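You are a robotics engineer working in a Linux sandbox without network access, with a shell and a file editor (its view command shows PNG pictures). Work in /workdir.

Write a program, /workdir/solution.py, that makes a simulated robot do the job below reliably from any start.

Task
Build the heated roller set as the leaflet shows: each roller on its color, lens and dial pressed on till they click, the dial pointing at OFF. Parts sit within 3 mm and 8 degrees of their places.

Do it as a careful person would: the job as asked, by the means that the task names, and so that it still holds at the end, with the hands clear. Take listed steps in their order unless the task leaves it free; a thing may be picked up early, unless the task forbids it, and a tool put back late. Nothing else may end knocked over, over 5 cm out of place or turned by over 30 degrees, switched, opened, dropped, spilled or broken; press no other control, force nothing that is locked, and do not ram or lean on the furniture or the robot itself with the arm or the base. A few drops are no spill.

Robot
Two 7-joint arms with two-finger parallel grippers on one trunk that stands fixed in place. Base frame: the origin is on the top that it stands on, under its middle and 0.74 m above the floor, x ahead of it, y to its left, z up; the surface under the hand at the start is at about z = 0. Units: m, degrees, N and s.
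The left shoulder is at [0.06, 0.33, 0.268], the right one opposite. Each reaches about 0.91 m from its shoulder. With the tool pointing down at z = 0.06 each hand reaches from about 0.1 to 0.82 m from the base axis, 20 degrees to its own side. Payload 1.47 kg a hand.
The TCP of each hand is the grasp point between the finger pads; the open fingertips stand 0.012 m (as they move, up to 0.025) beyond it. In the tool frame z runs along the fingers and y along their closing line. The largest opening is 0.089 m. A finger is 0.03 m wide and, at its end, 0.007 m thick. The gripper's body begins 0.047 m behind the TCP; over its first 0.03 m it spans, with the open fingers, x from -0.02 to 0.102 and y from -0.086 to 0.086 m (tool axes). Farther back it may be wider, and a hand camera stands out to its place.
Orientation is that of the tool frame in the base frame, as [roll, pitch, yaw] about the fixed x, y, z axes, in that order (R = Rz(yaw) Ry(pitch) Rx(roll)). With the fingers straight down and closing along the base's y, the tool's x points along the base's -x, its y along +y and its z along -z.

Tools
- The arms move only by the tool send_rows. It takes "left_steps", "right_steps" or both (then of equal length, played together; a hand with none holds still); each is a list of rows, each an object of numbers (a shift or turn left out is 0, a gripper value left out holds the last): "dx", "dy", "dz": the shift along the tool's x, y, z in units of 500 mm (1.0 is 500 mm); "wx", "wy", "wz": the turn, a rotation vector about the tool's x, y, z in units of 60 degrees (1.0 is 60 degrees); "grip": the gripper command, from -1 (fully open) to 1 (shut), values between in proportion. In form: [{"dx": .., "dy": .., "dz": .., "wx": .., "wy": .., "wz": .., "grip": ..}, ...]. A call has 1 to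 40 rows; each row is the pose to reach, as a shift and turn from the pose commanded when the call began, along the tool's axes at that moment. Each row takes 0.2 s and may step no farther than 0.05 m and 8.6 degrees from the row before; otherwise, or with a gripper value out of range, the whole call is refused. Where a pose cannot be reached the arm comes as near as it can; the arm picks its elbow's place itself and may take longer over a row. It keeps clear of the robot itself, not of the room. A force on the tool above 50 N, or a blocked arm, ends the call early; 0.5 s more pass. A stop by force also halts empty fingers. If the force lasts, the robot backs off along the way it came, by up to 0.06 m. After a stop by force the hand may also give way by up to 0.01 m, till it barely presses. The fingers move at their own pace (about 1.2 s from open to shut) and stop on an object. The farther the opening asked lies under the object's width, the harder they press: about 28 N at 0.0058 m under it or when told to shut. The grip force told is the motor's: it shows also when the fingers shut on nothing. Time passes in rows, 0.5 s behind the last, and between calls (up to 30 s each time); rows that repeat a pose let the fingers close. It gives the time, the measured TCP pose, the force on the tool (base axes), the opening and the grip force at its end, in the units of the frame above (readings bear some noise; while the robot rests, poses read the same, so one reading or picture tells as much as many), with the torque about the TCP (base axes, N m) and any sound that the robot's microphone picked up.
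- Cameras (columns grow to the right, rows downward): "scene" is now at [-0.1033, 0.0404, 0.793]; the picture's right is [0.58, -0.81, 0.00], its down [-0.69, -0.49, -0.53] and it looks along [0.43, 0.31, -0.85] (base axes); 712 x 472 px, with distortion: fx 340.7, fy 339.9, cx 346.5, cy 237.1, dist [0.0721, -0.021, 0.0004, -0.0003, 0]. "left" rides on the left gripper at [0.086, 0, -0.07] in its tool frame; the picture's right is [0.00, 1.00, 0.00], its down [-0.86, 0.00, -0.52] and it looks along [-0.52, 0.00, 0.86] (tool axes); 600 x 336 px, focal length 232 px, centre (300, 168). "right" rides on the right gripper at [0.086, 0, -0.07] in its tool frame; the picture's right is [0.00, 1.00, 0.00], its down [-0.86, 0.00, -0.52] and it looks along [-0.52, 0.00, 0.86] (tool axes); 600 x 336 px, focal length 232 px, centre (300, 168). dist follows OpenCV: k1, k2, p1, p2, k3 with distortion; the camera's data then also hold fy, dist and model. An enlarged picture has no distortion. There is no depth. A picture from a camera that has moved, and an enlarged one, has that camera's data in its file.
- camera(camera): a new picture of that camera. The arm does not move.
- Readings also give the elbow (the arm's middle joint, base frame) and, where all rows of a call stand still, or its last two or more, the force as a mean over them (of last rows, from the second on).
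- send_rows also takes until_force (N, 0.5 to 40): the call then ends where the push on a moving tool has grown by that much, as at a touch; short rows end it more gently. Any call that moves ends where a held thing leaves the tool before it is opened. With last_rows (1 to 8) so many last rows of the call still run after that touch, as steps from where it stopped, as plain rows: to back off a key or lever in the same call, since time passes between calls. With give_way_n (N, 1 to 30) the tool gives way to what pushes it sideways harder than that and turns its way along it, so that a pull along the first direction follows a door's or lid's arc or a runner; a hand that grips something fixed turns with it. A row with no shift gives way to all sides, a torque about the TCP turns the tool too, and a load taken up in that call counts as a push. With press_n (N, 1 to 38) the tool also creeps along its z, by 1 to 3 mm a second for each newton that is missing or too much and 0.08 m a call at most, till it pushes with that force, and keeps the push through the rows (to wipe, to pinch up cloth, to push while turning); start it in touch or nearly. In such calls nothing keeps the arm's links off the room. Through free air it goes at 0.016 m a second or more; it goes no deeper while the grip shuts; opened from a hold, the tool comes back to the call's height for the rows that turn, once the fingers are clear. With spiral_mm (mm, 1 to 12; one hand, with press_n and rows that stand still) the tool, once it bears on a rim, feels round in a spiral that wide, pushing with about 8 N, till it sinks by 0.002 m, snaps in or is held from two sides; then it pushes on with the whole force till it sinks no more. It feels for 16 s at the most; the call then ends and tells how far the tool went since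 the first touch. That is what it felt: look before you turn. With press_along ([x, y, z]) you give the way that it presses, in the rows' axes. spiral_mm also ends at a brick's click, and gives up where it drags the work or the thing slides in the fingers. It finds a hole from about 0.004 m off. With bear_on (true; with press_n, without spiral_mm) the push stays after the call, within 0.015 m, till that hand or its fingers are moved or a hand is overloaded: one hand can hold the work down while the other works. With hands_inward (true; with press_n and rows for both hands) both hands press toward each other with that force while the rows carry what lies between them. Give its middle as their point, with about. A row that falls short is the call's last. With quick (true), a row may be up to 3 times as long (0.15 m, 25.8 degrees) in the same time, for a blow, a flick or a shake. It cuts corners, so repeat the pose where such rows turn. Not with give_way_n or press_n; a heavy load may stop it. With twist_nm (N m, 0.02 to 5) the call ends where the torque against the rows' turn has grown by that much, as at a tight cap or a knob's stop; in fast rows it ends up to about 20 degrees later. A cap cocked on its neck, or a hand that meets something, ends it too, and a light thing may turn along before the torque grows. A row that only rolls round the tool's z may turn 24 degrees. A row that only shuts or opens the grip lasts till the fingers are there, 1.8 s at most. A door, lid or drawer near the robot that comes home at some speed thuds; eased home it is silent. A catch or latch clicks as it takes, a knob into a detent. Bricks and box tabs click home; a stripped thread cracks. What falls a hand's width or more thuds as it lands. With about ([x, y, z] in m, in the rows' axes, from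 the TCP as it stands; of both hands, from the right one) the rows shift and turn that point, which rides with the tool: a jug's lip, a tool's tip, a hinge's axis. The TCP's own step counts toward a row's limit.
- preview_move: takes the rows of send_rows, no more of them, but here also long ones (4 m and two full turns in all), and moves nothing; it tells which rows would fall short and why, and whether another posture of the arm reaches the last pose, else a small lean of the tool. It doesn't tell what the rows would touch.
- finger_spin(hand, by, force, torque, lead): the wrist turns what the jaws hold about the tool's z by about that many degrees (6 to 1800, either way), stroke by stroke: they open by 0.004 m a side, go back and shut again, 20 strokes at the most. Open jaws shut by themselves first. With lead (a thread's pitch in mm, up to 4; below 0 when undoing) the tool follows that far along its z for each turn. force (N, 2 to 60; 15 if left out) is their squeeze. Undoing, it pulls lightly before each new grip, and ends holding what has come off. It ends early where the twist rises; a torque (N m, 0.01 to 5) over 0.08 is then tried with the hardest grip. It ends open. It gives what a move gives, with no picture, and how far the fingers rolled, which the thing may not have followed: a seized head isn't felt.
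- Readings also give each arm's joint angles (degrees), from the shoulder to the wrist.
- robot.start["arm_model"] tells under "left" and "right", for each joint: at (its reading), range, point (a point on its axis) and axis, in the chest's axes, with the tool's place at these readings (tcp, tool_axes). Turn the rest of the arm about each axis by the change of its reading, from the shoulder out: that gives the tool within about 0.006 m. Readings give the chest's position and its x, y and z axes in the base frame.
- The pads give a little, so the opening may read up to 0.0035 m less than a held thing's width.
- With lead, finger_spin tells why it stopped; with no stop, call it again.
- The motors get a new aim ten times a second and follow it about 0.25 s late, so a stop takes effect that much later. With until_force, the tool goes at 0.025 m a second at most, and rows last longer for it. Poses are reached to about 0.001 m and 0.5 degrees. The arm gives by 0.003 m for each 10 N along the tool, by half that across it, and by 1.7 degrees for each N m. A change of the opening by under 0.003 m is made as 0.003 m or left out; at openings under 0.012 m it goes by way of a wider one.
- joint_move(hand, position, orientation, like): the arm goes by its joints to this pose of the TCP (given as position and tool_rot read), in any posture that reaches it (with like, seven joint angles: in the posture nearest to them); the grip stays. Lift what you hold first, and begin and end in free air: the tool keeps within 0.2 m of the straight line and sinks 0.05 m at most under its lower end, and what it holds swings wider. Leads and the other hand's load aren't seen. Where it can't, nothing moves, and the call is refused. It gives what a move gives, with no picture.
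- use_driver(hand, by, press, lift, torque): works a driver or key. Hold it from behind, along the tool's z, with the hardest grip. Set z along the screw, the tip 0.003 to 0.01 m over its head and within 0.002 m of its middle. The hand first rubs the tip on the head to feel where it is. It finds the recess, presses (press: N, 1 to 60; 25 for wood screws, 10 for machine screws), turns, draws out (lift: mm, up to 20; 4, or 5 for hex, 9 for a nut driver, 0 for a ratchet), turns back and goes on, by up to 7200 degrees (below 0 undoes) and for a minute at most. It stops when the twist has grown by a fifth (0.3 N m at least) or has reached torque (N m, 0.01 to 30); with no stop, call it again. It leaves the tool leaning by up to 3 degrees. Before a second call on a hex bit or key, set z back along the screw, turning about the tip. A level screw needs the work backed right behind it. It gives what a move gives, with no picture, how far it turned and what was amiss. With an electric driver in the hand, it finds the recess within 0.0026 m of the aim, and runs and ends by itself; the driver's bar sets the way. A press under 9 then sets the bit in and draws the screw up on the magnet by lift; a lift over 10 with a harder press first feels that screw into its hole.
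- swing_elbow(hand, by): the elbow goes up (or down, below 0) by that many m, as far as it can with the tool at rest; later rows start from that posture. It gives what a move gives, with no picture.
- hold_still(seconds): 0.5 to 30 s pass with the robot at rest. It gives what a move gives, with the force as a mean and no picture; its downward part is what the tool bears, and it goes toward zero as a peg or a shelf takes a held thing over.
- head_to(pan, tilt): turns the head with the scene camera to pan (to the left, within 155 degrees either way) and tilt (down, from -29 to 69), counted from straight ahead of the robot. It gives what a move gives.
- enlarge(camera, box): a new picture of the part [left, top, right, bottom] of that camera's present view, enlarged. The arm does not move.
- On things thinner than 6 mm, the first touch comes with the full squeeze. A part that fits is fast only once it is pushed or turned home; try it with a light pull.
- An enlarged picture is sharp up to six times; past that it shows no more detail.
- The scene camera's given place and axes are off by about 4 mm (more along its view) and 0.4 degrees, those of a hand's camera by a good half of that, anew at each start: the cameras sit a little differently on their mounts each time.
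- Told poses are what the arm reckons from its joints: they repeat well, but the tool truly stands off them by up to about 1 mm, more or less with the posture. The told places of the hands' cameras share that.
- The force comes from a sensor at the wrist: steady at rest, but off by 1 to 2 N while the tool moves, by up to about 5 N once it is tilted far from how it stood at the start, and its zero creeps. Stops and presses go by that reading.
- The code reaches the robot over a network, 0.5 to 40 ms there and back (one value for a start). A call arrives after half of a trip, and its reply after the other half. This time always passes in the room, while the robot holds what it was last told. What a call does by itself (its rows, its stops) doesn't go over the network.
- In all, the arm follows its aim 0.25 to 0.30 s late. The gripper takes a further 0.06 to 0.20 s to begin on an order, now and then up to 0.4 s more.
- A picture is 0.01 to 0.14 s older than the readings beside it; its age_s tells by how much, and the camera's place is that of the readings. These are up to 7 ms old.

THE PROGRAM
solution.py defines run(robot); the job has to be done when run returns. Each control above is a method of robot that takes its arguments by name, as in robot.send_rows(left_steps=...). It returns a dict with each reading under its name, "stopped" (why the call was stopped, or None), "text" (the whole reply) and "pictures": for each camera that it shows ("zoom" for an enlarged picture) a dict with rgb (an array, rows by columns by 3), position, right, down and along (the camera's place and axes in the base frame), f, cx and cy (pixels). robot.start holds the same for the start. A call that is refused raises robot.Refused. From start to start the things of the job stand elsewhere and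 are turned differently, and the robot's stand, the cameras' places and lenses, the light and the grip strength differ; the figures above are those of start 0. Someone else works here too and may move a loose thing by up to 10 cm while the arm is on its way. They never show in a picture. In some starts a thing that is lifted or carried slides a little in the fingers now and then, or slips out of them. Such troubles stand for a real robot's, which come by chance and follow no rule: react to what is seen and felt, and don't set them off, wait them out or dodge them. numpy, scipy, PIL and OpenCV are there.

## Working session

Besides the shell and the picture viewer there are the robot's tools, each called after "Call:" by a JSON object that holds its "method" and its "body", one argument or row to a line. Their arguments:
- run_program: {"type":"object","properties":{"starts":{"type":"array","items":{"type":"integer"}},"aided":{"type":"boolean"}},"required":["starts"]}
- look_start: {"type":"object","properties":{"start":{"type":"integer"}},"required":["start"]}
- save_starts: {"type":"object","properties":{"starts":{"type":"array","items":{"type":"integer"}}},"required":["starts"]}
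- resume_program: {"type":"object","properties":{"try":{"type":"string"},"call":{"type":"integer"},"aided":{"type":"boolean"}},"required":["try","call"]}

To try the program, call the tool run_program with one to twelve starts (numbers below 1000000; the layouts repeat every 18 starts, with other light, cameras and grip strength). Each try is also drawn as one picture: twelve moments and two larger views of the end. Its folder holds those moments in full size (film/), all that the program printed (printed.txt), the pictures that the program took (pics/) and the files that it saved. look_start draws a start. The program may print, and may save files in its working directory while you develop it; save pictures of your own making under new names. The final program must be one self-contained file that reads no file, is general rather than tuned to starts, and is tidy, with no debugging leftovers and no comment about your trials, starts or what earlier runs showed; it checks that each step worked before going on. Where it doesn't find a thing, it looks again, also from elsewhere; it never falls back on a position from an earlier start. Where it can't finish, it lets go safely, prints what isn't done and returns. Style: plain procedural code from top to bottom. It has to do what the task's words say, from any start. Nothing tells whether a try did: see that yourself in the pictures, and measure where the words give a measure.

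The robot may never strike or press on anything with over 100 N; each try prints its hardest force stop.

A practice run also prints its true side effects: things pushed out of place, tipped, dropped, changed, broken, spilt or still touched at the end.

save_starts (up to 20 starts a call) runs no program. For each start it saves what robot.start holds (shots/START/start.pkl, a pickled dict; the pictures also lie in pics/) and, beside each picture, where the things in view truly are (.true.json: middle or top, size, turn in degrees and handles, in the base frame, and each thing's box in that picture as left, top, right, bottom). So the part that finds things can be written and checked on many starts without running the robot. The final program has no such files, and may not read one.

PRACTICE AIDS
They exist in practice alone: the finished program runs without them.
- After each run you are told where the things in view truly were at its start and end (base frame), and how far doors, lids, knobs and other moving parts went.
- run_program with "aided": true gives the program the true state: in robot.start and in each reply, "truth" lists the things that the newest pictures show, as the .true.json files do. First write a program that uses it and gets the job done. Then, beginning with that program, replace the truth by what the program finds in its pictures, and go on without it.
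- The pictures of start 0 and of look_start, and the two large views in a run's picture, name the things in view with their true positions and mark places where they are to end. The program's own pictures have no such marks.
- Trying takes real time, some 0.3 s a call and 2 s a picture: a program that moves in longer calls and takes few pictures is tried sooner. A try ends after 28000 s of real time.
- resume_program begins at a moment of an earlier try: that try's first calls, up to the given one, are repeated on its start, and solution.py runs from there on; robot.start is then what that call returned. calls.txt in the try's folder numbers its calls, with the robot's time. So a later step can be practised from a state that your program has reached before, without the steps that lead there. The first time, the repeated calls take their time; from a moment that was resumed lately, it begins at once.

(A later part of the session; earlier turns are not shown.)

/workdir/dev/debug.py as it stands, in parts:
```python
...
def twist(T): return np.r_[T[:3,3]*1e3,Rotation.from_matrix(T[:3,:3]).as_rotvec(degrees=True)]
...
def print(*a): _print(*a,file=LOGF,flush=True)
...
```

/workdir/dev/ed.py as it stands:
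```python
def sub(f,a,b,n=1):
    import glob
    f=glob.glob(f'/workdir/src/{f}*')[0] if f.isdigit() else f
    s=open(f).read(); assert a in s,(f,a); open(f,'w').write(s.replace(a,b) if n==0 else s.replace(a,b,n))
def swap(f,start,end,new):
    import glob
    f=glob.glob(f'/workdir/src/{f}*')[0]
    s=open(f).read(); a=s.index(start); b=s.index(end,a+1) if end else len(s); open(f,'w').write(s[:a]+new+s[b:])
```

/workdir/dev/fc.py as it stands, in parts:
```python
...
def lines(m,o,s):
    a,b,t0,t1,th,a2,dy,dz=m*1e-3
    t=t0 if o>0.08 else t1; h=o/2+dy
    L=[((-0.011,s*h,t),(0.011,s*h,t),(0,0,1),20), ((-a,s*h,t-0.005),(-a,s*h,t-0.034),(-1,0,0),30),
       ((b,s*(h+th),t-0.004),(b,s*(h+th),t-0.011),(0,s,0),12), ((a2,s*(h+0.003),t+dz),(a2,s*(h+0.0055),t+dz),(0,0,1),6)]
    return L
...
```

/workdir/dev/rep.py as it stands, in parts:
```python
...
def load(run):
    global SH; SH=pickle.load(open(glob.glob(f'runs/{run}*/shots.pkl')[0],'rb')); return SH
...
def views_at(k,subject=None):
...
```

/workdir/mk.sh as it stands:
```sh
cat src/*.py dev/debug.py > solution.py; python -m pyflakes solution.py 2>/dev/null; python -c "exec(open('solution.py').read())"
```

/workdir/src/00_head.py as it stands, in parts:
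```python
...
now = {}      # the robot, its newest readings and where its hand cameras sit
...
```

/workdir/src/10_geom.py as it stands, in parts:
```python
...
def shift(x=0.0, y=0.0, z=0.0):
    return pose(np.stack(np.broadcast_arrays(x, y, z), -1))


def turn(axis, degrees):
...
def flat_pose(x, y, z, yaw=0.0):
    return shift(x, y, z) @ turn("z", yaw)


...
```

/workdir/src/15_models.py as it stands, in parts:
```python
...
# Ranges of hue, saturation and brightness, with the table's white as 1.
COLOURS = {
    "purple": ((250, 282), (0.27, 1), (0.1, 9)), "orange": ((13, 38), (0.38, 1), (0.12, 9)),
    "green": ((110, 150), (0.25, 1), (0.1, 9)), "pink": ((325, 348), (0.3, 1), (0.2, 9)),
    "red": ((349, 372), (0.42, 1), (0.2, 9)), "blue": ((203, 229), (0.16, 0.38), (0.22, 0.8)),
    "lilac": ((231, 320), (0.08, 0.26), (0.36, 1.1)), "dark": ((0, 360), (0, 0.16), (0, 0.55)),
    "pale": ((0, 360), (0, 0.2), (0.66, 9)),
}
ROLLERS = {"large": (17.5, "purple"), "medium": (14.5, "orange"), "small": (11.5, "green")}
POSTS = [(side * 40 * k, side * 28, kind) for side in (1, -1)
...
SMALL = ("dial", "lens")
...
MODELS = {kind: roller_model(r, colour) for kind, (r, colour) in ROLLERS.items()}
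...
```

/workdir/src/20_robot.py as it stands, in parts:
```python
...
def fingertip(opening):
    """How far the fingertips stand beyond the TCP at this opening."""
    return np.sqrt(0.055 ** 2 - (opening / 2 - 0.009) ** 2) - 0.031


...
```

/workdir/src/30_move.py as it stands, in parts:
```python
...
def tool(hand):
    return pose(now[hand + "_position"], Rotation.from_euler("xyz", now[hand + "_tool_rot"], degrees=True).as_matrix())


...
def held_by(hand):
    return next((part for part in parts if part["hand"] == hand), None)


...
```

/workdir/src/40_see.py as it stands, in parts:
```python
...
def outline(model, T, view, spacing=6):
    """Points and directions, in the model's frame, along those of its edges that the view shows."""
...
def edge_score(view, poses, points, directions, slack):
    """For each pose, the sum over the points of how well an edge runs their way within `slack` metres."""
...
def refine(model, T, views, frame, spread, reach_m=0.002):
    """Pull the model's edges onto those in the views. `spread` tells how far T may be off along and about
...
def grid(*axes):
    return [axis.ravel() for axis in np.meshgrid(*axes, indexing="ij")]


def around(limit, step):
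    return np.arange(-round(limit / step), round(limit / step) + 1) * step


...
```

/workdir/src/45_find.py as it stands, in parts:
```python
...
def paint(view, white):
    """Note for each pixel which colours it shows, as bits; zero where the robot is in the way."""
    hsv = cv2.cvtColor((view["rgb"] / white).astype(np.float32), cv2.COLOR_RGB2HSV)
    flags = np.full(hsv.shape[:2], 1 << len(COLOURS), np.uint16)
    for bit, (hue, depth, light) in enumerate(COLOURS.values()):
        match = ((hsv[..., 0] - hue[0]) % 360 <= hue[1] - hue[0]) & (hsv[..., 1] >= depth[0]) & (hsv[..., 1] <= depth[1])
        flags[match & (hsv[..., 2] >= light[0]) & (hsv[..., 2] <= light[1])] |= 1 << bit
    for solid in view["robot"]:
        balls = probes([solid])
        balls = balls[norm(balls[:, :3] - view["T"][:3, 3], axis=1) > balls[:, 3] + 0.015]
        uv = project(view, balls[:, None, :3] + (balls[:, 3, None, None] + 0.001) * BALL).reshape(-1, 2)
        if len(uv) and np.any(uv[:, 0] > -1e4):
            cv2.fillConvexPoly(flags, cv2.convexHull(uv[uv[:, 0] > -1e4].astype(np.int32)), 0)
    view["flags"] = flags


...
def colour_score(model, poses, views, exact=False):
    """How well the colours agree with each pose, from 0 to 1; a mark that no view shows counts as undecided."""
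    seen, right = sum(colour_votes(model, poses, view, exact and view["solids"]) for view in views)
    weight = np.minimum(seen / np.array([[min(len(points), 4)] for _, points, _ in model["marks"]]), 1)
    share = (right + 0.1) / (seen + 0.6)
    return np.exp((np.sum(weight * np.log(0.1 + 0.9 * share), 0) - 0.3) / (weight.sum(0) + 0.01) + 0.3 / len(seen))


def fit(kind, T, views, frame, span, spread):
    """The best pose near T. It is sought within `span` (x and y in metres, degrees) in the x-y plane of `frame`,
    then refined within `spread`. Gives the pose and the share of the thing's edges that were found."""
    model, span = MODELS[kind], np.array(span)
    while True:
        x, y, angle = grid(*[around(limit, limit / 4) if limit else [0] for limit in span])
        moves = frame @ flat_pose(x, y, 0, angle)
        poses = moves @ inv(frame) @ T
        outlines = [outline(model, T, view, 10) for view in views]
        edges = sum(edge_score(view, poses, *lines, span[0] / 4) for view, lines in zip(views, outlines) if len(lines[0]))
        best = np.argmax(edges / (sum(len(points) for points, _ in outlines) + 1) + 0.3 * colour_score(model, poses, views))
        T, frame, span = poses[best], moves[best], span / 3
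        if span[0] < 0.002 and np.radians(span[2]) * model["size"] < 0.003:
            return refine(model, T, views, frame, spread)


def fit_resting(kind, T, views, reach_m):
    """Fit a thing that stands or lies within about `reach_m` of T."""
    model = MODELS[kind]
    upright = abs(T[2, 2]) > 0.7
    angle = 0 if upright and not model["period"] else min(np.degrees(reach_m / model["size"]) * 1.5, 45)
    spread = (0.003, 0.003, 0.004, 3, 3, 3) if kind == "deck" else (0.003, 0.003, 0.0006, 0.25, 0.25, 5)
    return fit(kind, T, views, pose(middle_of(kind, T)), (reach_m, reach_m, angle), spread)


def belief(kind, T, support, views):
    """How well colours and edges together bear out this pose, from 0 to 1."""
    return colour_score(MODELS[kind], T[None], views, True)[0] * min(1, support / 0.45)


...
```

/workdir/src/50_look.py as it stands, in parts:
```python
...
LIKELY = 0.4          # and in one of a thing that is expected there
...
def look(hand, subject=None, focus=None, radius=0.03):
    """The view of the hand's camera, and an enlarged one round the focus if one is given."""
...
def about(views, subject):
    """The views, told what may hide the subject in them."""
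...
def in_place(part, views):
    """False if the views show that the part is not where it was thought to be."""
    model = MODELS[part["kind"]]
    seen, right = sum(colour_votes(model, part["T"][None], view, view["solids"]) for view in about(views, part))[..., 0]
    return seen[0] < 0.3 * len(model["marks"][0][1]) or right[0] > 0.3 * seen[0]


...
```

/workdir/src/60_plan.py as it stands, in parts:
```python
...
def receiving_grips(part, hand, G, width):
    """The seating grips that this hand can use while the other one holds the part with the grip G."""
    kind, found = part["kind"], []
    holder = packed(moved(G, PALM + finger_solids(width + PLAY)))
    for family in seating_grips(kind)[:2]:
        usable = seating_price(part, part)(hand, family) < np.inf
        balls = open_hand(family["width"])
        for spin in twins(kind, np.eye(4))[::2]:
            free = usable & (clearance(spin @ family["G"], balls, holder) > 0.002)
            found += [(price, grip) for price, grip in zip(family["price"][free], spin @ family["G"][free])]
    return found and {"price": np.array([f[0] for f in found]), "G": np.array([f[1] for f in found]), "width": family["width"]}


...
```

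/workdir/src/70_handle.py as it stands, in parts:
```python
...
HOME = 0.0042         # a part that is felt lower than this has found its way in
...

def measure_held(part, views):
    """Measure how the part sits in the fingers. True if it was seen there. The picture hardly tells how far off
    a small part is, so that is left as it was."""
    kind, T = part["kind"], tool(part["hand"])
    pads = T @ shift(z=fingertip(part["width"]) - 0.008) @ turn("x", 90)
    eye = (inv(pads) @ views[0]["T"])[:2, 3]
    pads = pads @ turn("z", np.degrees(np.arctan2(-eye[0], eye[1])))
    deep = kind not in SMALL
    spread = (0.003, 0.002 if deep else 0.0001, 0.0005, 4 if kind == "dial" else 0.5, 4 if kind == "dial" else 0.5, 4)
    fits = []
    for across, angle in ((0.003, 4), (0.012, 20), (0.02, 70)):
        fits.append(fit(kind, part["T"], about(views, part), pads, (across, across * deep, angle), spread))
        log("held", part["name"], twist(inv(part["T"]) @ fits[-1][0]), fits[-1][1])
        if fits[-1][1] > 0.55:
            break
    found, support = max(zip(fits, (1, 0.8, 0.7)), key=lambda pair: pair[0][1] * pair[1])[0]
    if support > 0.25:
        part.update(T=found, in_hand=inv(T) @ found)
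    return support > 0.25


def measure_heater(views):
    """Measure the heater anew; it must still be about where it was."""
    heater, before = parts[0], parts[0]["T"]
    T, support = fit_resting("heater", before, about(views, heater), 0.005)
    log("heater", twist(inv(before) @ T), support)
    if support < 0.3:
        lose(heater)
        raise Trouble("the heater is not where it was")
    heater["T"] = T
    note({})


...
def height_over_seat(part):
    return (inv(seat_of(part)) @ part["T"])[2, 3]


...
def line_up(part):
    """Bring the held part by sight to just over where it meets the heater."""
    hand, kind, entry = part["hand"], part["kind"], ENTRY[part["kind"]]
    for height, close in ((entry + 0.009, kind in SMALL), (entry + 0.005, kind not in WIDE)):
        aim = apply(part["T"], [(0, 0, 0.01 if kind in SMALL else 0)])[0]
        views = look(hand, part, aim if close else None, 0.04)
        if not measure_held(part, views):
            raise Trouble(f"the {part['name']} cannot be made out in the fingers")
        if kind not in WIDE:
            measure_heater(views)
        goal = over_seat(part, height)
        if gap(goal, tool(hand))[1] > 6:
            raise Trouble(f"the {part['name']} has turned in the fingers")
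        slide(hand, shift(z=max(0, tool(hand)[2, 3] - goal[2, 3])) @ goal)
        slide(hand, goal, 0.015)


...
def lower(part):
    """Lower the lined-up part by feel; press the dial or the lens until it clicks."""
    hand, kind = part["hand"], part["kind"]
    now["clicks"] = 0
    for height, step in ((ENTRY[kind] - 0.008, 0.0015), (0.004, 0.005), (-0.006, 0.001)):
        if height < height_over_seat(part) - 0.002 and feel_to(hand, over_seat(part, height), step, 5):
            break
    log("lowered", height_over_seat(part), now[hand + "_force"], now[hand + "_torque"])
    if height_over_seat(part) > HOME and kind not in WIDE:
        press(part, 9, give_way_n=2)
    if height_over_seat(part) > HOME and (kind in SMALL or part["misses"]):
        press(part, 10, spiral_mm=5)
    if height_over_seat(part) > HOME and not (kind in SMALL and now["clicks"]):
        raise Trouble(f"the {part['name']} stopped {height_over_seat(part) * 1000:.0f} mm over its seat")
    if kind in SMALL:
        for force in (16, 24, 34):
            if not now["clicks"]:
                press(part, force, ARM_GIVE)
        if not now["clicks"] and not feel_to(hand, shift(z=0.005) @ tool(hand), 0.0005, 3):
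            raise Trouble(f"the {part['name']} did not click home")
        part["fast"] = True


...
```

```bash
cd /workdir && export OMP_NUM_THREADS=1 OPENBLAS_NUM_THREADS=1 && cat > /tmp/e.py <<'EOF'
exec(open('dev/ed.py').read())
swap('15','COLOURS = {','ROLLERS =','''COLOURS = {
    "purple": [((250, 282), (0.27, 1), (0.1, 9))], "orange": [((13, 38), (0.38, 1), (0.12, 9))],
    "green": [((110, 150), (0.25, 1), (0.1, 9))], "pink": [((325, 348), (0.3, 1), (0.2, 9))],
    "red": [((349, 372), (0.42, 1), (0.2, 9)), ((349, 372), (0.55, 1), (0.08, 9))],
    "blue": [((203, 229), (0.16, 0.38), (0.22, 0.8))], "lilac": [((231, 320), (0.08, 0.26), (0.36, 1.1))],
    "dark": [((0, 360), (0, 0.16), (0, 0.55)), ((0, 360), (0, 0.3), (0, 0.2))], "pale": [((0, 360), (0, 0.2), (0.66, 9))],
}
''')
sub('45','''    for bit, (hue, depth, light) in enumerate(COLOURS.values()):
        match = ((hsv[..., 0] - hue[0]) % 360 <= hue[1] - hue[0]) & (hsv[..., 1] >= depth[0]) & (hsv[..., 1] <= depth[1])
        flags[match & (hsv[..., 2] >= light[0]) & (hsv[..., 2] <= light[1])] |= 1 << bit
''','''    for bit, ranges in enumerate(COLOURS.values()):
        for hue, depth, light in ranges:
            match = ((hsv[..., 0] - hue[0]) % 360 <= hue[1] - hue[0]) & (hsv[..., 1] >= depth[0]) & (hsv[..., 1] <= depth[1])
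            flags[match & (hsv[..., 2] >= light[0]) & (hsv[..., 2] <= light[1])] |= 1 << bit
''')
sub('50','''    return seen[0] < 0.3 * len(model["marks"][0][1]) or right[0] > 0.3 * seen[0]
''','''    if seen[0] < 0.3 * len(model["marks"][0][1]) or right[0] > 0.3 * seen[0]:
        return True
    return belief(part["kind"], *fit_resting(part["kind"], part["T"], views, 0.004), views) > LIKELY
''')
swap('70','def measure_held(','def measure_heater','''def measure_held(part, views):
    """Measure how the part sits in the fingers: as it was taken, else slid down, else turned. True if it was seen.
    The picture hardly tells how far off a small part is, or how a lens leans that is held by its head."""
    kind, T = part["kind"], tool(part["hand"])
    pads = T @ shift(z=fingertip(part["width"]) - 0.008) @ turn("x", 90)
    eye, up = (inv(pads) @ views[0]["T"])[:2, 3], pads[2, :2]
    as_seen, as_hung = (pads @ turn("z", np.degrees(np.arctan2(-x, y))) for x, y in (eye, up))
    deep, loose = kind not in SMALL, not (kind == "lens" and part["width"] > 0.01)
    lean = 4 if kind == "dial" else 0.5 if loose else 0.1
    spread = (0.003, 0.002 if deep else 0.0001, 0.0005, lean, lean, 4 if loose else 0.1)
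    fits = []
    for frame, span in ((as_seen, (0.002, 0.002 * deep, 4 * loose)), (as_hung, (0.004 * deep, 0.012, 12 * loose)),
                        (as_seen, (0.02, 0.02 * deep, 70 * loose))):
        fits.append(fit(kind, part["T"], about(views, part), frame, span, spread, as_seen))
        log("held", part["name"], twist(inv(part["T"]) @ fits[-1][0]), fits[-1][1])
        if fits[-1][1] > 0.6:
            break
    found, support = max(zip(fits, (1, 0.85, 0.7)), key=lambda pair: pair[0][1] * pair[1])[0]
    if support > 0.25:
        part.update(T=found, in_hand=inv(T) @ found)
    return support > 0.25


''')
swap('45','def fit(kind','def fit_resting','''def fit(kind, T, views, frame, span, spread, spread_axes=None):
    """The best pose near T. It is sought within `span` (x and y in metres, degrees) in the x-y plane of `frame`, then
    refined within `spread`, in the same axes or others. Gives the pose and the share of the thing's edges found."""
    model, span, first = MODELS[kind], np.array(span), T
    spread_axes = frame if spread_axes is None else spread_axes
    while True:
        x, y, angle = grid(*[around(limit, limit / 4) if limit else [0] for limit in span])
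        moves = frame @ flat_pose(x, y, 0, angle)
        poses = moves @ inv(frame) @ T
        outlines = [outline(model, T, view, 10) for view in views]
        edges = sum(edge_score(view, poses, *lines, span[:2].max() / 4) for view, lines in zip(views, outlines) if len(lines[0]))
        best = np.argmax(edges / (sum(len(points) for points, _ in outlines) + 1) + 0.3 * colour_score(model, poses, views))
        T, frame, span = poses[best], moves[best], span / 3
        if span[:2].max() < 0.002 and np.radians(span[2]) * model["size"] < 0.003:
            return refine(model, T, views, T @ inv(first) @ spread_axes, spread)


''')
sub('70','''views = look(hand, part, aim if close else None, 0.04)''','''views = look(hand, part, aim if close else None, 0.03 if kind == "lens" else 0.04)''')
sub('70','''    if height_over_seat(part) > HOME and not (kind in SMALL and now["clicks"]):
''','''    if height_over_seat(part) > HOME and kind not in SMALL:
''')
sub('60','''            found += [(price, grip) for price, grip in zip(family["price"][free], spin @ family["G"][free])]''','''            crosswise = 60 * np.abs((spin @ family["G"])[:, :3, 1] @ G[:3, 1])
            found += zip((family["price"] + crosswise)[free], spin @ family["G"][free])''')
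EOF
python /tmp/e.py; sh mk.sh; cat > /tmp/a.py <<'EOF'
exec(open('dev/rep.py').read())
def log(*a): print('     ',*a)
for run,ks in (('029_start1',(94,102,120)),('029_start2',(94,102)),('029_start12',(35,23)),('025_start3',(85,105))):
  SH=pickle.load(open(f'runs/{run}/shots.pkl','rb'))
  for k in ks:
    v=views_at(k); p=held_by('left') or held_by('right'); print(run,k,p['name']); measure_held(p,v)
EOF
python /tmp/a.py
```

```text
029_start1 94 lens
      held lens [ 0.099 -0.106  0.471  0.04  -1.723 -0.012] 0.7169811320754716
029_start1 102 lens
      held lens [ 0.071 -0.157  0.176  0.001  0.001  0.   ] 0.48148148148148145
      held lens [ 0.071 -0.157  0.176  0.001  0.001  0.   ] 0.48148148148148145
      held lens [ 0.071 -0.157  0.176  0.001  0.001  0.   ] 0.48148148148148145
029_start1 120 lens
      held lens [ 0.412 -0.044 -0.413 -0.     0.002 -0.   ] 0.509090909090909
      held lens [-0.069 -0.067 -0.923  0.     0.     0.   ] 0.5192307692307693
      held lens [ 0.412 -0.044 -0.414 -0.     0.002 -0.   ] 0.509090909090909
029_start2 94 lens
      held lens [-0.241 -0.101  0.577  0.04   3.04  -0.005] 0.6756756756756757
029_start2 102 lens
      held lens [-0.208 -0.196  0.195 -0.     0.001  0.   ] 0.5185185185185185
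      held lens [-0.255 -0.199  0.197 -0.     0.001  0.   ] 0.5185185185185185
      held lens [-0.255 -0.199  0.197 -0.     0.001  0.   ] 0.5185185185185185
029_start12 35 large roller
      held large roller [ 2.764 -0.18  -1.822 -0.09  -2.721 -0.004] 0.2765957446808511
      held large roller [-1.033 -0.089 -7.518 -0.056 -0.151 -0.002] 0.5639097744360902
      held large roller [-0.518 -0.158 -8.047 -0.063 -1.882 -0.001] 0.5407407407407407
029_start12 23 large roller
      held large roller [-1.264  0.237 -1.179  0.046 -0.083  0.   ] 0.6642335766423357
025_start3 85 dial
      held dial [ 0.019 -0.23   0.219 -0.163  0.349  0.627] 0.8556701030927835
025_start3 105 lens
      held lens [ 0.192 -0.249  0.308  0.     0.     0.   ] 0.6122448979591837
```

Call:
{"method": "run_program", "body": {
  "starts": [0,4,5,6,7,8,9,10]
}}

```text
start 0: the program ran to its end; ended at 746 s after 633 calls; force stops 0; side effects: none; picture: runs/030_start0/film.png
truly, at the start (base frame, m): roller heater middle [0.383, 0.262, 0.05], turned -90.0 degrees; roller deck middle [0.139, 0.467, 0.017], turned -176.0 degrees; large roller middle [0.381, -0.015, 0.031], turned -90.0 degrees; large roller middle [0.565, 0.073, 0.031], turned -96.0 degrees; medium roller middle [0.309, -0.015, 0.031], turned -90.0 degrees; small roller middle [0.453, 0.109, 0.031], turned -90.0 degrees; small roller middle [0.309, 0.047, 0.031], turned -90.0 degrees; small roller middle [0.381, 0.109, 0.031], turned -90.0 degrees; small roller middle [0.266, 0.205, 0.031], turned -64.0 degrees; medium roller middle [0.329, 0.108, 0.031], turned 94.0 degrees; large roller middle [0.475, 0.051, 0.031], turned -87.0 degrees; large roller middle [0.42, 0.036, 0.031], turned -89.0 degrees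; pin tub middle [0.21, 0.246, 0.018], turned 66.0 degrees; roller cover middle [0.407, 0.513, 0.05], turned -92.0 degrees; heat dial middle [0.247, 0.092, 0.009], turned 108.0 degrees; lamp lens middle [0.215, -0.006, 0.007], turned 56.0 degrees
truly, at the end (base frame, m): roller heater middle [0.385, 0.262, 0.05], turned -90.0 degrees; roller deck middle [0.409, 0.261, 0.061], turned 90.0 degrees; large roller middle [0.438, 0.301, 0.083], turned -90.0 degrees; large roller middle [0.382, 0.182, 0.083], turned -111.0 degrees; medium roller middle [0.382, 0.262, 0.083], turned 15.0 degrees; small roller middle [0.438, 0.222, 0.083], turned -75.0 degrees; small roller middle [0.382, 0.342, 0.083], turned -15.0 degrees; small roller middle [0.438, 0.182, 0.083], turned -60.0 degrees; small roller middle [0.382, 0.302, 0.083], turned 13.0 degrees; medium roller middle [0.438, 0.262, 0.083], turned 94.0 degrees; large roller middle [0.382, 0.222, 0.083], turned -101.0 degrees; large roller middle [0.437, 0.342, 0.083], turned -44.0 degrees; pin tub middle [0.326, 0.337, 0.05], turned 81.0 degrees; roller cover middle [0.41, 0.261, 0.092], turned -90.0 degrees; heat dial middle [0.326, 0.192, 0.051], turned -90.0 degrees; lamp lens middle [0.326, 0.262, 0.045], turned 26.0 degrees
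things round the deck are not as they were
    [276] REFUSED joint_move [ 15.72 -22.19  16.75 118.79  -5.08  62.03 -91.25] [ -41.4   19.3   98.5  132.2  -24.3   53.2 -122.2] it found no way there; nothing moved
the dial did not click home
the dial has turned in the fingers
    [584] REFUSED joint_move [-40.24  14.25  86.28 134.68 -20.02  45.67 -75.  ] [-14.  -20.8   9.8 107.3 -13.   84.7  -7.7] it found no way there; nothing moved
    [586] REFUSED joint_move [-40.24  14.25  86.28 134.68 -20.02  45.67 -75.  ] [-22.2  -8.5  41.7 111.7 -29.9  77.8 -39.4] it found no way there; nothing moved
the cover stopped 8 mm over its seat
The roller set is built.
    [746] cpu 63.5155 pictures 154
real 1473

start 4: the program ran to its end; ended at 866 s after 682 calls; force stops 0; side effects: none; picture: runs/030_start4/film.png
truly, at the start (base frame, m): roller heater middle [0.354, 0.27, 0.05], turned -91.0 degrees; large roller middle [0.411, -0.01, 0.031], turned -115.0 degrees; large roller middle [0.505, -0.002, 0.031], turned -16.0 degrees; medium roller middle [0.309, -0.016, 0.031], turned -90.0 degrees; small roller middle [0.479, 0.127, 0.031], turned 116.0 degrees; small roller middle [0.256, 0.113, 0.031], turned 27.0 degrees; small roller middle [0.381, 0.109, 0.031], turned -90.0 degrees; small roller middle [0.205, 0.196, 0.031], turned -119.0 degrees; medium roller middle [0.309, 0.109, 0.031], turned -90.0 degrees; large roller middle [0.511, 0.067, 0.031], turned 174.0 degrees; large roller middle [0.451, 0.07, 0.031], turned -82.0 degrees; roller cover middle [0.391, 0.524, 0.05], turned -82.0 degrees; heat dial middle [0.104, 0.142, 0.009], turned -77.0 degrees; lamp lens middle [0.131, -0.032, 0.007], turned 72.0 degrees; face plate middle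 [0.405, -0.127, 0.011], turned -90.0 degrees; air baffle middle [0.27, -0.115, 0.013], turned -90.0 degrees
truly, at the end (base frame, m): roller heater middle [0.35, 0.27, 0.05], turned -89.0 degrees; roller deck middle [0.375, 0.269, 0.061], turned -89.0 degrees; large roller middle [0.402, 0.309, 0.083], turned -114.0 degrees; large roller middle [0.402, 0.35, 0.083], turned 0.0 degrees; medium roller middle [0.347, 0.269, 0.083], turned -45.0 degrees; small roller middle [0.403, 0.23, 0.083], turned 87.0 degrees; small roller middle [0.346, 0.31, 0.083], turned 43.0 degrees; small roller middle [0.404, 0.19, 0.083], turned -59.0 degrees; small roller middle [0.346, 0.349, 0.083], turned -134.0 degrees; medium roller middle [0.403, 0.27, 0.083], turned -89.0 degrees; large roller middle [0.348, 0.189, 0.083], turned -139.0 degrees; large roller middle [0.347, 0.229, 0.083], turned -51.0 degrees; pin tub middle [0.291, 0.345, 0.05], turned 95.0 degrees; roller cover middle [0.427, 0.52, 0.05], turned 150.0 degrees; heat dial middle [0.292, 0.199, 0.051], turned -90.0 degrees; lamp lens middle [0.291, 0.269, 0.046], turned -122.0 degrees
    [273] REFUSED joint_move [  -2.68  -13.97   29.83  132.05   16.08   58.29 -111.64] [-57.8  15.   93.1 123.3 -22.5  63.  -62.2] it found no way there; nothing moved
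the dial did not click home
the dial did not click home
the dial did not click home
the dial did not click home
the lens did not click home
the lens did not click home
    [792] REFUSED joint_move [ -9.76   8.98 -11.02 144.45  69.31 140.8   85.62] [ 21.2 -42.4 -36.5 129.4  17.5  88.5  47.2] it found no way there; nothing moved
the left arm found no free way
the left arm found no free way
the left arm found no free way
the left arm found no free way
the left arm found no free way
the left arm found no free way
the left arm found no free way
Stopped: the cover could not be seated
Not done: cover
    [866] cpu 78.9465 pictures 159
real 1857

start 5: the program ran to its end; ended at 668 s after 545 calls; force stops 0; side effects: none; picture: runs/030_start5/film.png
truly, at the start (base frame, m): roller heater middle [0.366, 0.27, 0.05], turned -89.0 degrees; large roller middle [0.367, -0.034, 0.031], turned -99.0 degrees; large roller middle [0.548, -0.009, 0.031], turned -94.0 degrees; medium roller middle [0.309, -0.015, 0.031], turned -90.0 degrees; small roller middle [0.453, 0.109, 0.031], turned -90.0 degrees; small roller middle [0.248, 0.092, 0.031], turned 123.0 degrees; small roller middle [0.381, 0.109, 0.031], turned -90.0 degrees; small roller middle [0.066, 0.116, 0.031], turned -86.0 degrees; medium roller middle [0.206, 0.163, 0.031], turned -110.0 degrees; large roller middle [0.45, 0.008, 0.031], turned -96.0 degrees; large roller middle [0.33, 0.035, 0.031], turned -88.0 degrees; pin tub middle [0.176, 0.271, 0.018], turned 55.0 degrees; roller cover middle [0.426, 0.52, 0.05], turned -95.0 degrees; heat dial middle [0.084, 0.056, 0.009], turned 21.0 degrees; lamp lens middle [0.121, 0.005, 0.007], turned 10.0 degrees; roller set leaflet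 middle [0.624, 0.262, 0.133], turned -87.0 degrees
truly, at the end (base frame, m): roller heater middle [0.365, 0.271, 0.05], turned -88.0 degrees; roller deck middle [0.39, 0.271, 0.061], turned -88.0 degrees; large roller middle [0.363, 0.231, 0.083], turned -85.0 degrees; large roller middle [0.365, 0.191, 0.083], turned -50.0 degrees; medium roller middle [0.418, 0.273, 0.083], turned -73.0 degrees; small roller middle [0.361, 0.311, 0.083], turned -86.0 degrees; small roller middle [0.421, 0.193, 0.083], turned -174.0 degrees; small roller middle [0.42, 0.233, 0.083], turned -26.0 degrees; small roller middle [0.36, 0.351, 0.083], turned 6.0 degrees; medium roller middle [0.363, 0.271, 0.083], turned -123.0 degrees; large roller middle [0.415, 0.353, 0.083], turned -49.0 degrees; large roller middle [0.417, 0.313, 0.083], turned -55.0 degrees; pin tub middle [0.304, 0.344, 0.05], turned -137.0 degrees; roller cover middle [0.39, 0.272, 0.092], turned -88.0 degrees; heat dial middle [0.309, 0.198, 0.051], turned -92.0 degrees; lamp lens middle [0.306, 0.268, 0.045], turned 77.0 degrees
the lens did not click home
the lens did not click home
the cover stopped 7 mm over its seat
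The roller set is built.
    [668] cpu 55.6427 pictures 131
real 1331

start 6: the program ran to its end; ended at 646 s after 526 calls; force stops 0; side effects: none; picture: runs/030_start6/film.png
truly, at the start (base frame, m): roller heater middle [0.402, 0.271, 0.05], turned -83.0 degrees; roller deck middle [0.187, 0.518, 0.018], turned 160.0 degrees; large roller middle [0.382, -0.015, 0.031], turned -83.0 degrees; large roller middle [0.529, 0.025, 0.031], turned -85.0 degrees; medium roller middle [0.3, 0.002, 0.031], turned -13.0 degrees; small roller middle [0.479, 0.114, 0.031], turned -177.0 degrees; small roller middle [0.309, 0.046, 0.031], turned -90.0 degrees; small roller middle [0.398, 0.112, 0.031], turned -3.0 degrees; small roller middle [0.231, 0.124, 0.031], turned -112.0 degrees; medium roller middle [0.328, 0.101, 0.031], turned -156.0 degrees; large roller middle [0.473, 0.066, 0.031], turned 76.0 degrees; large roller middle [0.381, 0.046, 0.031], turned -90.0 degrees; pin tub middle [0.14, 0.236, 0.018], turned -107.0 degrees; roller cover middle [0.463, 0.527, 0.05], turned -87.0 degrees; heat dial middle [0.251, 0.076, 0.009], turned -104.0 degrees; lamp lens middle [0.208, -0.071, 0.007], turned 41.0 degrees
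truly, at the end (base frame, m): roller heater middle [0.403, 0.271, 0.05], turned -83.0 degrees; roller deck middle [0.428, 0.274, 0.061], turned 97.0 degrees; large roller middle [0.41, 0.191, 0.083], turned -76.0 degrees; large roller middle [0.405, 0.231, 0.083], turned -18.0 degrees; medium roller middle [0.4, 0.271, 0.083], turned 24.0 degrees; small roller middle [0.466, 0.198, 0.083], turned -140.0 degrees; small roller middle [0.395, 0.311, 0.083], turned -52.0 degrees; small roller middle [0.46, 0.239, 0.083], turned 50.0 degrees; small roller middle [0.39, 0.351, 0.083], turned -45.0 degrees; medium roller middle [0.456, 0.278, 0.083], turned -158.0 degrees; large roller middle [0.451, 0.318, 0.083], turned 68.0 degrees; large roller middle [0.446, 0.357, 0.083], turned -53.0 degrees; pin tub middle [0.336, 0.339, 0.05], turned 80.0 degrees; roller cover middle [0.428, 0.275, 0.092], turned -83.0 degrees; heat dial middle [0.353, 0.195, 0.051], turned -82.0 degrees; lamp lens middle [0.345, 0.264, 0.045], turned 97.0 degrees
    [606] REFUSED joint_move [-36.26 -38.24  34.72 115.43  11.99  51.15 125.08] [ 66.9  14.2 -97.8 113.5  17.   76.5  49.3] it found no way there; nothing moved
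    [606] REFUSED joint_move [ 60.45 -21.29  -5.    93.49 -13.98  95.03  75.27] [ 66.9  14.2 -97.8 113.5  17.   76.5  49.3] it found no way there; nothing moved
    [606] REFUSED joint_move [ 59.73  16.86 -53.66  84.56 -31.67  86.97  83.59] [ 66.9  14.2 -97.8 113.5  17.   76.5  49.3] it found no way there; nothing moved
the cover stopped 7 mm over its seat
The roller set is built.
    [646] cpu 71.7387 pictures 125
real 1194

start 7: the program ran to its end; ended at 638 s after 523 calls; force stops 0; side effects: none; picture: runs/030_start7/film.png
truly, at the start (base frame, m): roller heater middle [0.366, 0.228, 0.05], turned -90.0 degrees; roller deck middle [0.248, 0.481, 0.02], turned 98.0 degrees; large roller middle [0.36, -0.083, 0.031], turned -82.0 degrees; large roller middle [0.489, -0.075, 0.031], turned -96.0 degrees; medium roller middle [0.233, -0.029, 0.031], turned 55.0 degrees; small roller middle [0.467, 0.067, 0.031], turned -11.0 degrees; small roller middle [0.303, 0.016, 0.031], turned -118.0 degrees; small roller middle [0.381, 0.059, 0.031], turned -90.0 degrees; small roller middle [0.237, 0.059, 0.031], turned -90.0 degrees; medium roller middle [0.309, 0.059, 0.031], turned -90.0 degrees; large roller middle [0.433, 0.007, 0.031], turned -88.0 degrees; large roller middle [0.36, 0.013, 0.031], turned 100.0 degrees; pin tub middle [0.18, 0.267, 0.018], turned 1.0 degrees; roller cover middle [0.416, 0.477, 0.05], turned -95.0 degrees; heat dial middle [0.11, 0.098, 0.009], turned -82.0 degrees; lamp lens middle [0.282, -0.109, 0.007], turned 110.0 degrees
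truly, at the end (base frame, m): roller heater middle [0.369, 0.223, 0.05], turned -92.0 degrees; roller deck middle [0.394, 0.222, 0.061], turned 88.0 degrees; large roller middle [0.365, 0.183, 0.083], turned -40.0 degrees; large roller middle [0.363, 0.143, 0.083], turned -53.0 degrees; medium roller middle [0.422, 0.221, 0.083], turned 113.0 degrees; small roller middle [0.419, 0.141, 0.083], turned -28.0 degrees; small roller middle [0.369, 0.302, 0.083], turned -60.0 degrees; small roller middle [0.368, 0.263, 0.083], turned -62.0 degrees; small roller middle [0.42, 0.18, 0.083], turned -47.0 degrees; medium roller middle [0.366, 0.223, 0.083], turned -62.0 degrees; large roller middle [0.424, 0.26, 0.083], turned -76.0 degrees; large roller middle [0.425, 0.301, 0.083], turned -172.0 degrees; pin tub middle [0.313, 0.3, 0.05], turned 134.0 degrees; roller cover middle [0.392, 0.22, 0.092], turned 88.0 degrees; heat dial middle [0.307, 0.155, 0.052], turned -93.0 degrees; lamp lens middle [0.31, 0.225, 0.045], turned -131.0 degrees
the fingers did not close on the pin tub as they should
the heater is not where it was
The roller set is built.
    [638] cpu 54.1493 pictures 124
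real 1277

start 8: the program ran to its end; ended at 568 s after 462 calls; force stops 0; side effects: none; picture: runs/030_start8/film.png
truly, at the start (base frame, m): roller heater middle [0.296, 0.135, 0.05], turned -87.0 degrees; roller deck middle [0.22, 0.383, 0.02], turned -90.0 degrees; large roller middle [0.306, -0.18, 0.031], turned -95.0 degrees; large roller middle [0.5, -0.159, 0.031], turned -105.0 degrees; medium roller middle [0.187, -0.092, 0.031], turned 123.0 degrees; small roller middle [0.427, 0.112, 0.031], turned -136.0 degrees; small roller middle [0.277, -0.107, 0.031], turned 128.0 degrees; small roller middle [0.331, -0.041, 0.031], turned -90.0 degrees; small roller middle [0.219, -0.039, 0.031], turned 67.0 degrees; medium roller middle [0.118, 0.097, 0.031], turned -21.0 degrees; large roller middle [0.431, -0.103, 0.031], turned 150.0 degrees; large roller middle [0.363, -0.107, 0.031], turned -101.0 degrees; pin tub middle [0.063, 0.182, 0.018], turned 14.0 degrees; roller cover middle [0.367, 0.383, 0.05], turned -90.0 degrees; heat dial middle [0.127, -0.104, 0.009], turned 156.0 degrees; lamp lens middle [0.242, -0.205, 0.007], turned -100.0 degrees
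truly, at the end (base frame, m): roller heater middle [0.296, 0.135, 0.05], turned -87.0 degrees; roller deck middle [0.321, 0.136, 0.061], turned -87.0 degrees; large roller middle [0.346, 0.217, 0.083], turned -47.0 degrees; large roller middle [0.347, 0.178, 0.083], turned -12.0 degrees; medium roller middle [0.294, 0.134, 0.083], turned 157.0 degrees; small roller middle [0.29, 0.214, 0.083], turned 166.0 degrees; small roller middle [0.351, 0.097, 0.083], turned 146.0 degrees; small roller middle [0.292, 0.174, 0.083], turned -57.0 degrees; small roller middle [0.354, 0.057, 0.083], turned 83.0 degrees; medium roller middle [0.35, 0.137, 0.083], turned -33.0 degrees; large roller middle [0.298, 0.054, 0.083], turned 168.0 degrees; large roller middle [0.296, 0.095, 0.083], turned -38.0 degrees; pin tub middle [0.063, 0.182, 0.018], turned 14.0 degrees; roller cover middle [0.367, 0.383, 0.05], turned -90.0 degrees; heat dial middle [0.241, 0.062, 0.051], turned -88.0 degrees; lamp lens middle [0.313, -0.427, 0.007], turned -150.0 degrees
    [279] REFUSED joint_move [ 49.11 -12.97  21.78 106.73  29.7   72.8   95.62] [-15.8   9.8  90.5 130.2 -12.8  50.3 142.9] it found no way there; nothing moved
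    [281] REFUSED joint_move [ 30.61 -29.12  28.35 122.58   3.35  64.06 112.75] [-14.6  27.9  88.1 124.    5.4  53.6  97.8] it found no way there; nothing moved
    [406] moved heater [297.06 134.43  -0.56]
things round the small roller are not as they were
there is no room where the left arm was to go
there is no room where the left arm was to go
there is no room where the left arm was to go
there is no room where the left arm was to go
there is no room where the left arm was to go
there is no room where the left arm was to go
there is no room where the left arm was to go
there is no room where the left arm was to go
Stopped: the lens could not be seated
there is no room where the left arm was to go
Not done: lens, pin tub, cover
    [568] cpu 56.9754 pictures 110
real 988

start 9: the program ran to its end; ended at 627 s after 448 calls; force stops 0; side effects: none; picture: runs/030_start9/film.png
truly, at the start (base frame, m): roller heater middle [0.265, 0.275, 0.05], turned -90.0 degrees; large roller middle [0.376, -0.029, 0.031], turned 154.0 degrees; large roller middle [0.387, 0.051, 0.031], turned -6.0 degrees; medium roller middle [0.321, -0.01, 0.031], turned -92.0 degrees; small roller middle [0.35, 0.126, 0.031], turned -21.0 degrees; small roller middle [0.196, 0.028, 0.031], turned -167.0 degrees; small roller middle [0.281, 0.109, 0.031], turned -90.0 degrees; small roller middle [0.073, 0.199, 0.031], turned 169.0 degrees; medium roller middle [0.209, 0.129, 0.031], turned -2.0 degrees; large roller middle [0.481, 0.035, 0.031], turned -163.0 degrees; large roller middle [0.307, 0.047, 0.031], turned -92.0 degrees; pin tub middle [0.412, 0.107, 0.018], turned 96.0 degrees; roller cover middle [0.309, 0.526, 0.05], turned -83.0 degrees;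 heat dial middle [0.058, 0.061, 0.009], turned -175.0 degrees; lamp lens middle [0.121, 0.098, 0.007], turned -33.0 degrees; face plate middle [0.305, -0.127, 0.011], turned -90.0 degrees
truly, at the end (base frame, m): roller heater middle [0.265, 0.275, 0.05], turned -90.0 degrees; roller deck middle [0.291, 0.275, 0.061], turned -90.0 degrees; large roller middle [0.262, 0.195, 0.083], turned 169.0 degrees; large roller middle [0.318, 0.314, 0.083], turned 46.0 degrees; medium roller middle [0.263, 0.275, 0.083], turned -57.0 degrees; small roller middle [0.318, 0.234, 0.083], turned -109.0 degrees; small roller middle [0.262, 0.314, 0.083], turned -123.0 degrees; small roller middle [0.317, 0.195, 0.083], turned -60.0 degrees; small roller middle [0.262, 0.355, 0.083], turned -165.0 degrees; medium roller middle [0.318, 0.274, 0.083], turned -2.0 degrees; large roller middle [0.262, 0.234, 0.083], turned -133.0 degrees; large roller middle [0.319, 0.354, 0.083], turned -61.0 degrees; pin tub middle [0.412, 0.107, 0.018], turned 96.0 degrees; roller cover middle [0.309, 0.526, 0.05], turned -83.0 degrees; heat dial middle [0.058, 0.061, 0.009], turned -175.0 degrees; lamp lens middle [0.121, 0.098, 0.007], turned -33.0 degrees
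the medium roller is no longer between the fingers
    [289] moved heater [265.64 273.05  -0.11]
things round the medium roller are not as they were
the right arm found no free way
the right arm found no free way
the right arm found no free way
the right arm found no free way
the right arm found no free way
the right arm found no free way
the right arm found no free way
the right arm found no free way
Stopped: the dial could not be seated
Not done: dial, lens, pin tub, cover
    [627] cpu 128.4574 pictures 103
real 1093

start 10: the program ran to its end; ended at 627 s after 539 calls; force stops 0; side effects: none; picture: runs/030_start10/film.png
truly, at the start (base frame, m): roller heater middle [0.344, 0.227, 0.05], turned -92.0 degrees; large roller middle [0.417, -0.08, 0.031], turned -114.0 degrees; large roller middle [0.565, 0.013, 0.031], turned -155.0 degrees; medium roller middle [0.36, 0.012, 0.031], turned 28.0 degrees; small roller middle [0.453, 0.059, 0.031], turned -90.0 degrees; small roller middle [0.309, -0.004, 0.031], turned -90.0 degrees; small roller middle [0.381, 0.059, 0.031], turned -90.0 degrees; small roller middle [0.177, 0.141, 0.031], turned -31.0 degrees; medium roller middle [0.309, 0.059, 0.031], turned -90.0 degrees; large roller middle [0.497, 0.001, 0.031], turned -108.0 degrees; large roller middle [0.262, -0.012, 0.031], turned -91.0 degrees; pin tub middle [0.14, 0.262, 0.018], turned -38.0 degrees; roller cover middle [0.417, 0.482, 0.05], turned -90.0 degrees; heat dial middle [0.167, 0.026, 0.009], turned -80.0 degrees; lamp lens middle [0.086, -0.1, 0.007], turned -85.0 degrees; roller set leaflet middle [0.655, 0.307, 0.133], turned -93.0 degrees
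truly, at the end (base frame, m): roller heater middle [0.345, 0.231, 0.05], turned -92.0 degrees; roller deck middle [0.37, 0.229, 0.061], turned -92.0 degrees; large roller middle [0.4, 0.268, 0.083], turned -71.0 degrees; large roller middle [0.401, 0.308, 0.083], turned -127.0 degrees; medium roller middle [0.398, 0.229, 0.083], turned 86.0 degrees; small roller middle [0.395, 0.149, 0.083], turned -92.0 degrees; small roller middle [0.346, 0.311, 0.083], turned -17.0 degrees; small roller middle [0.396, 0.189, 0.083], turned -2.0 degrees; small roller middle [0.344, 0.272, 0.083], turned -18.0 degrees; medium roller middle [0.343, 0.231, 0.083], turned -47.0 degrees; large roller middle [0.341, 0.191, 0.083], turned -139.0 degrees; large roller middle [0.34, 0.151, 0.083], turned -18.0 degrees; pin tub middle [0.289, 0.309, 0.05], turned 110.0 degrees; roller cover middle [0.37, 0.23, 0.092], turned -92.0 degrees; heat dial middle [0.284, 0.163, 0.051], turned -93.0 degrees; lamp lens middle [0.286, 0.233, 0.045], turned 90.0 degrees
    [229] REFUSED joint_move [  0.09 -14.21  24.66 114.62   6.52  84.06 -91.16] [-43.4  16.5  92.9 130.1 -21.2  52.9 -87.1] it found no way there; nothing moved
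    [229] REFUSED joint_move [-26.46  -8.02  46.22 118.93 -12.23  58.42 -81.19] [-43.4  16.5  92.9 130.1 -21.2  52.9 -87.1] it found no way there; nothing moved
    [300] REFUSED joint_move [ 22.19 -18.75   0.97 140.24   0.47  58.49 -69.  ] [-39.3  19.   91.6 111.   -9.1  42.4 -93.4] it found no way there; nothing moved
the fingers did not close on the pin tub as they should
the fingers did not close on the pin tub as they should
the cover stopped 8 mm over its seat
The roller set is built.
    [627] cpu 54.1298 pictures 128
real 1150
```

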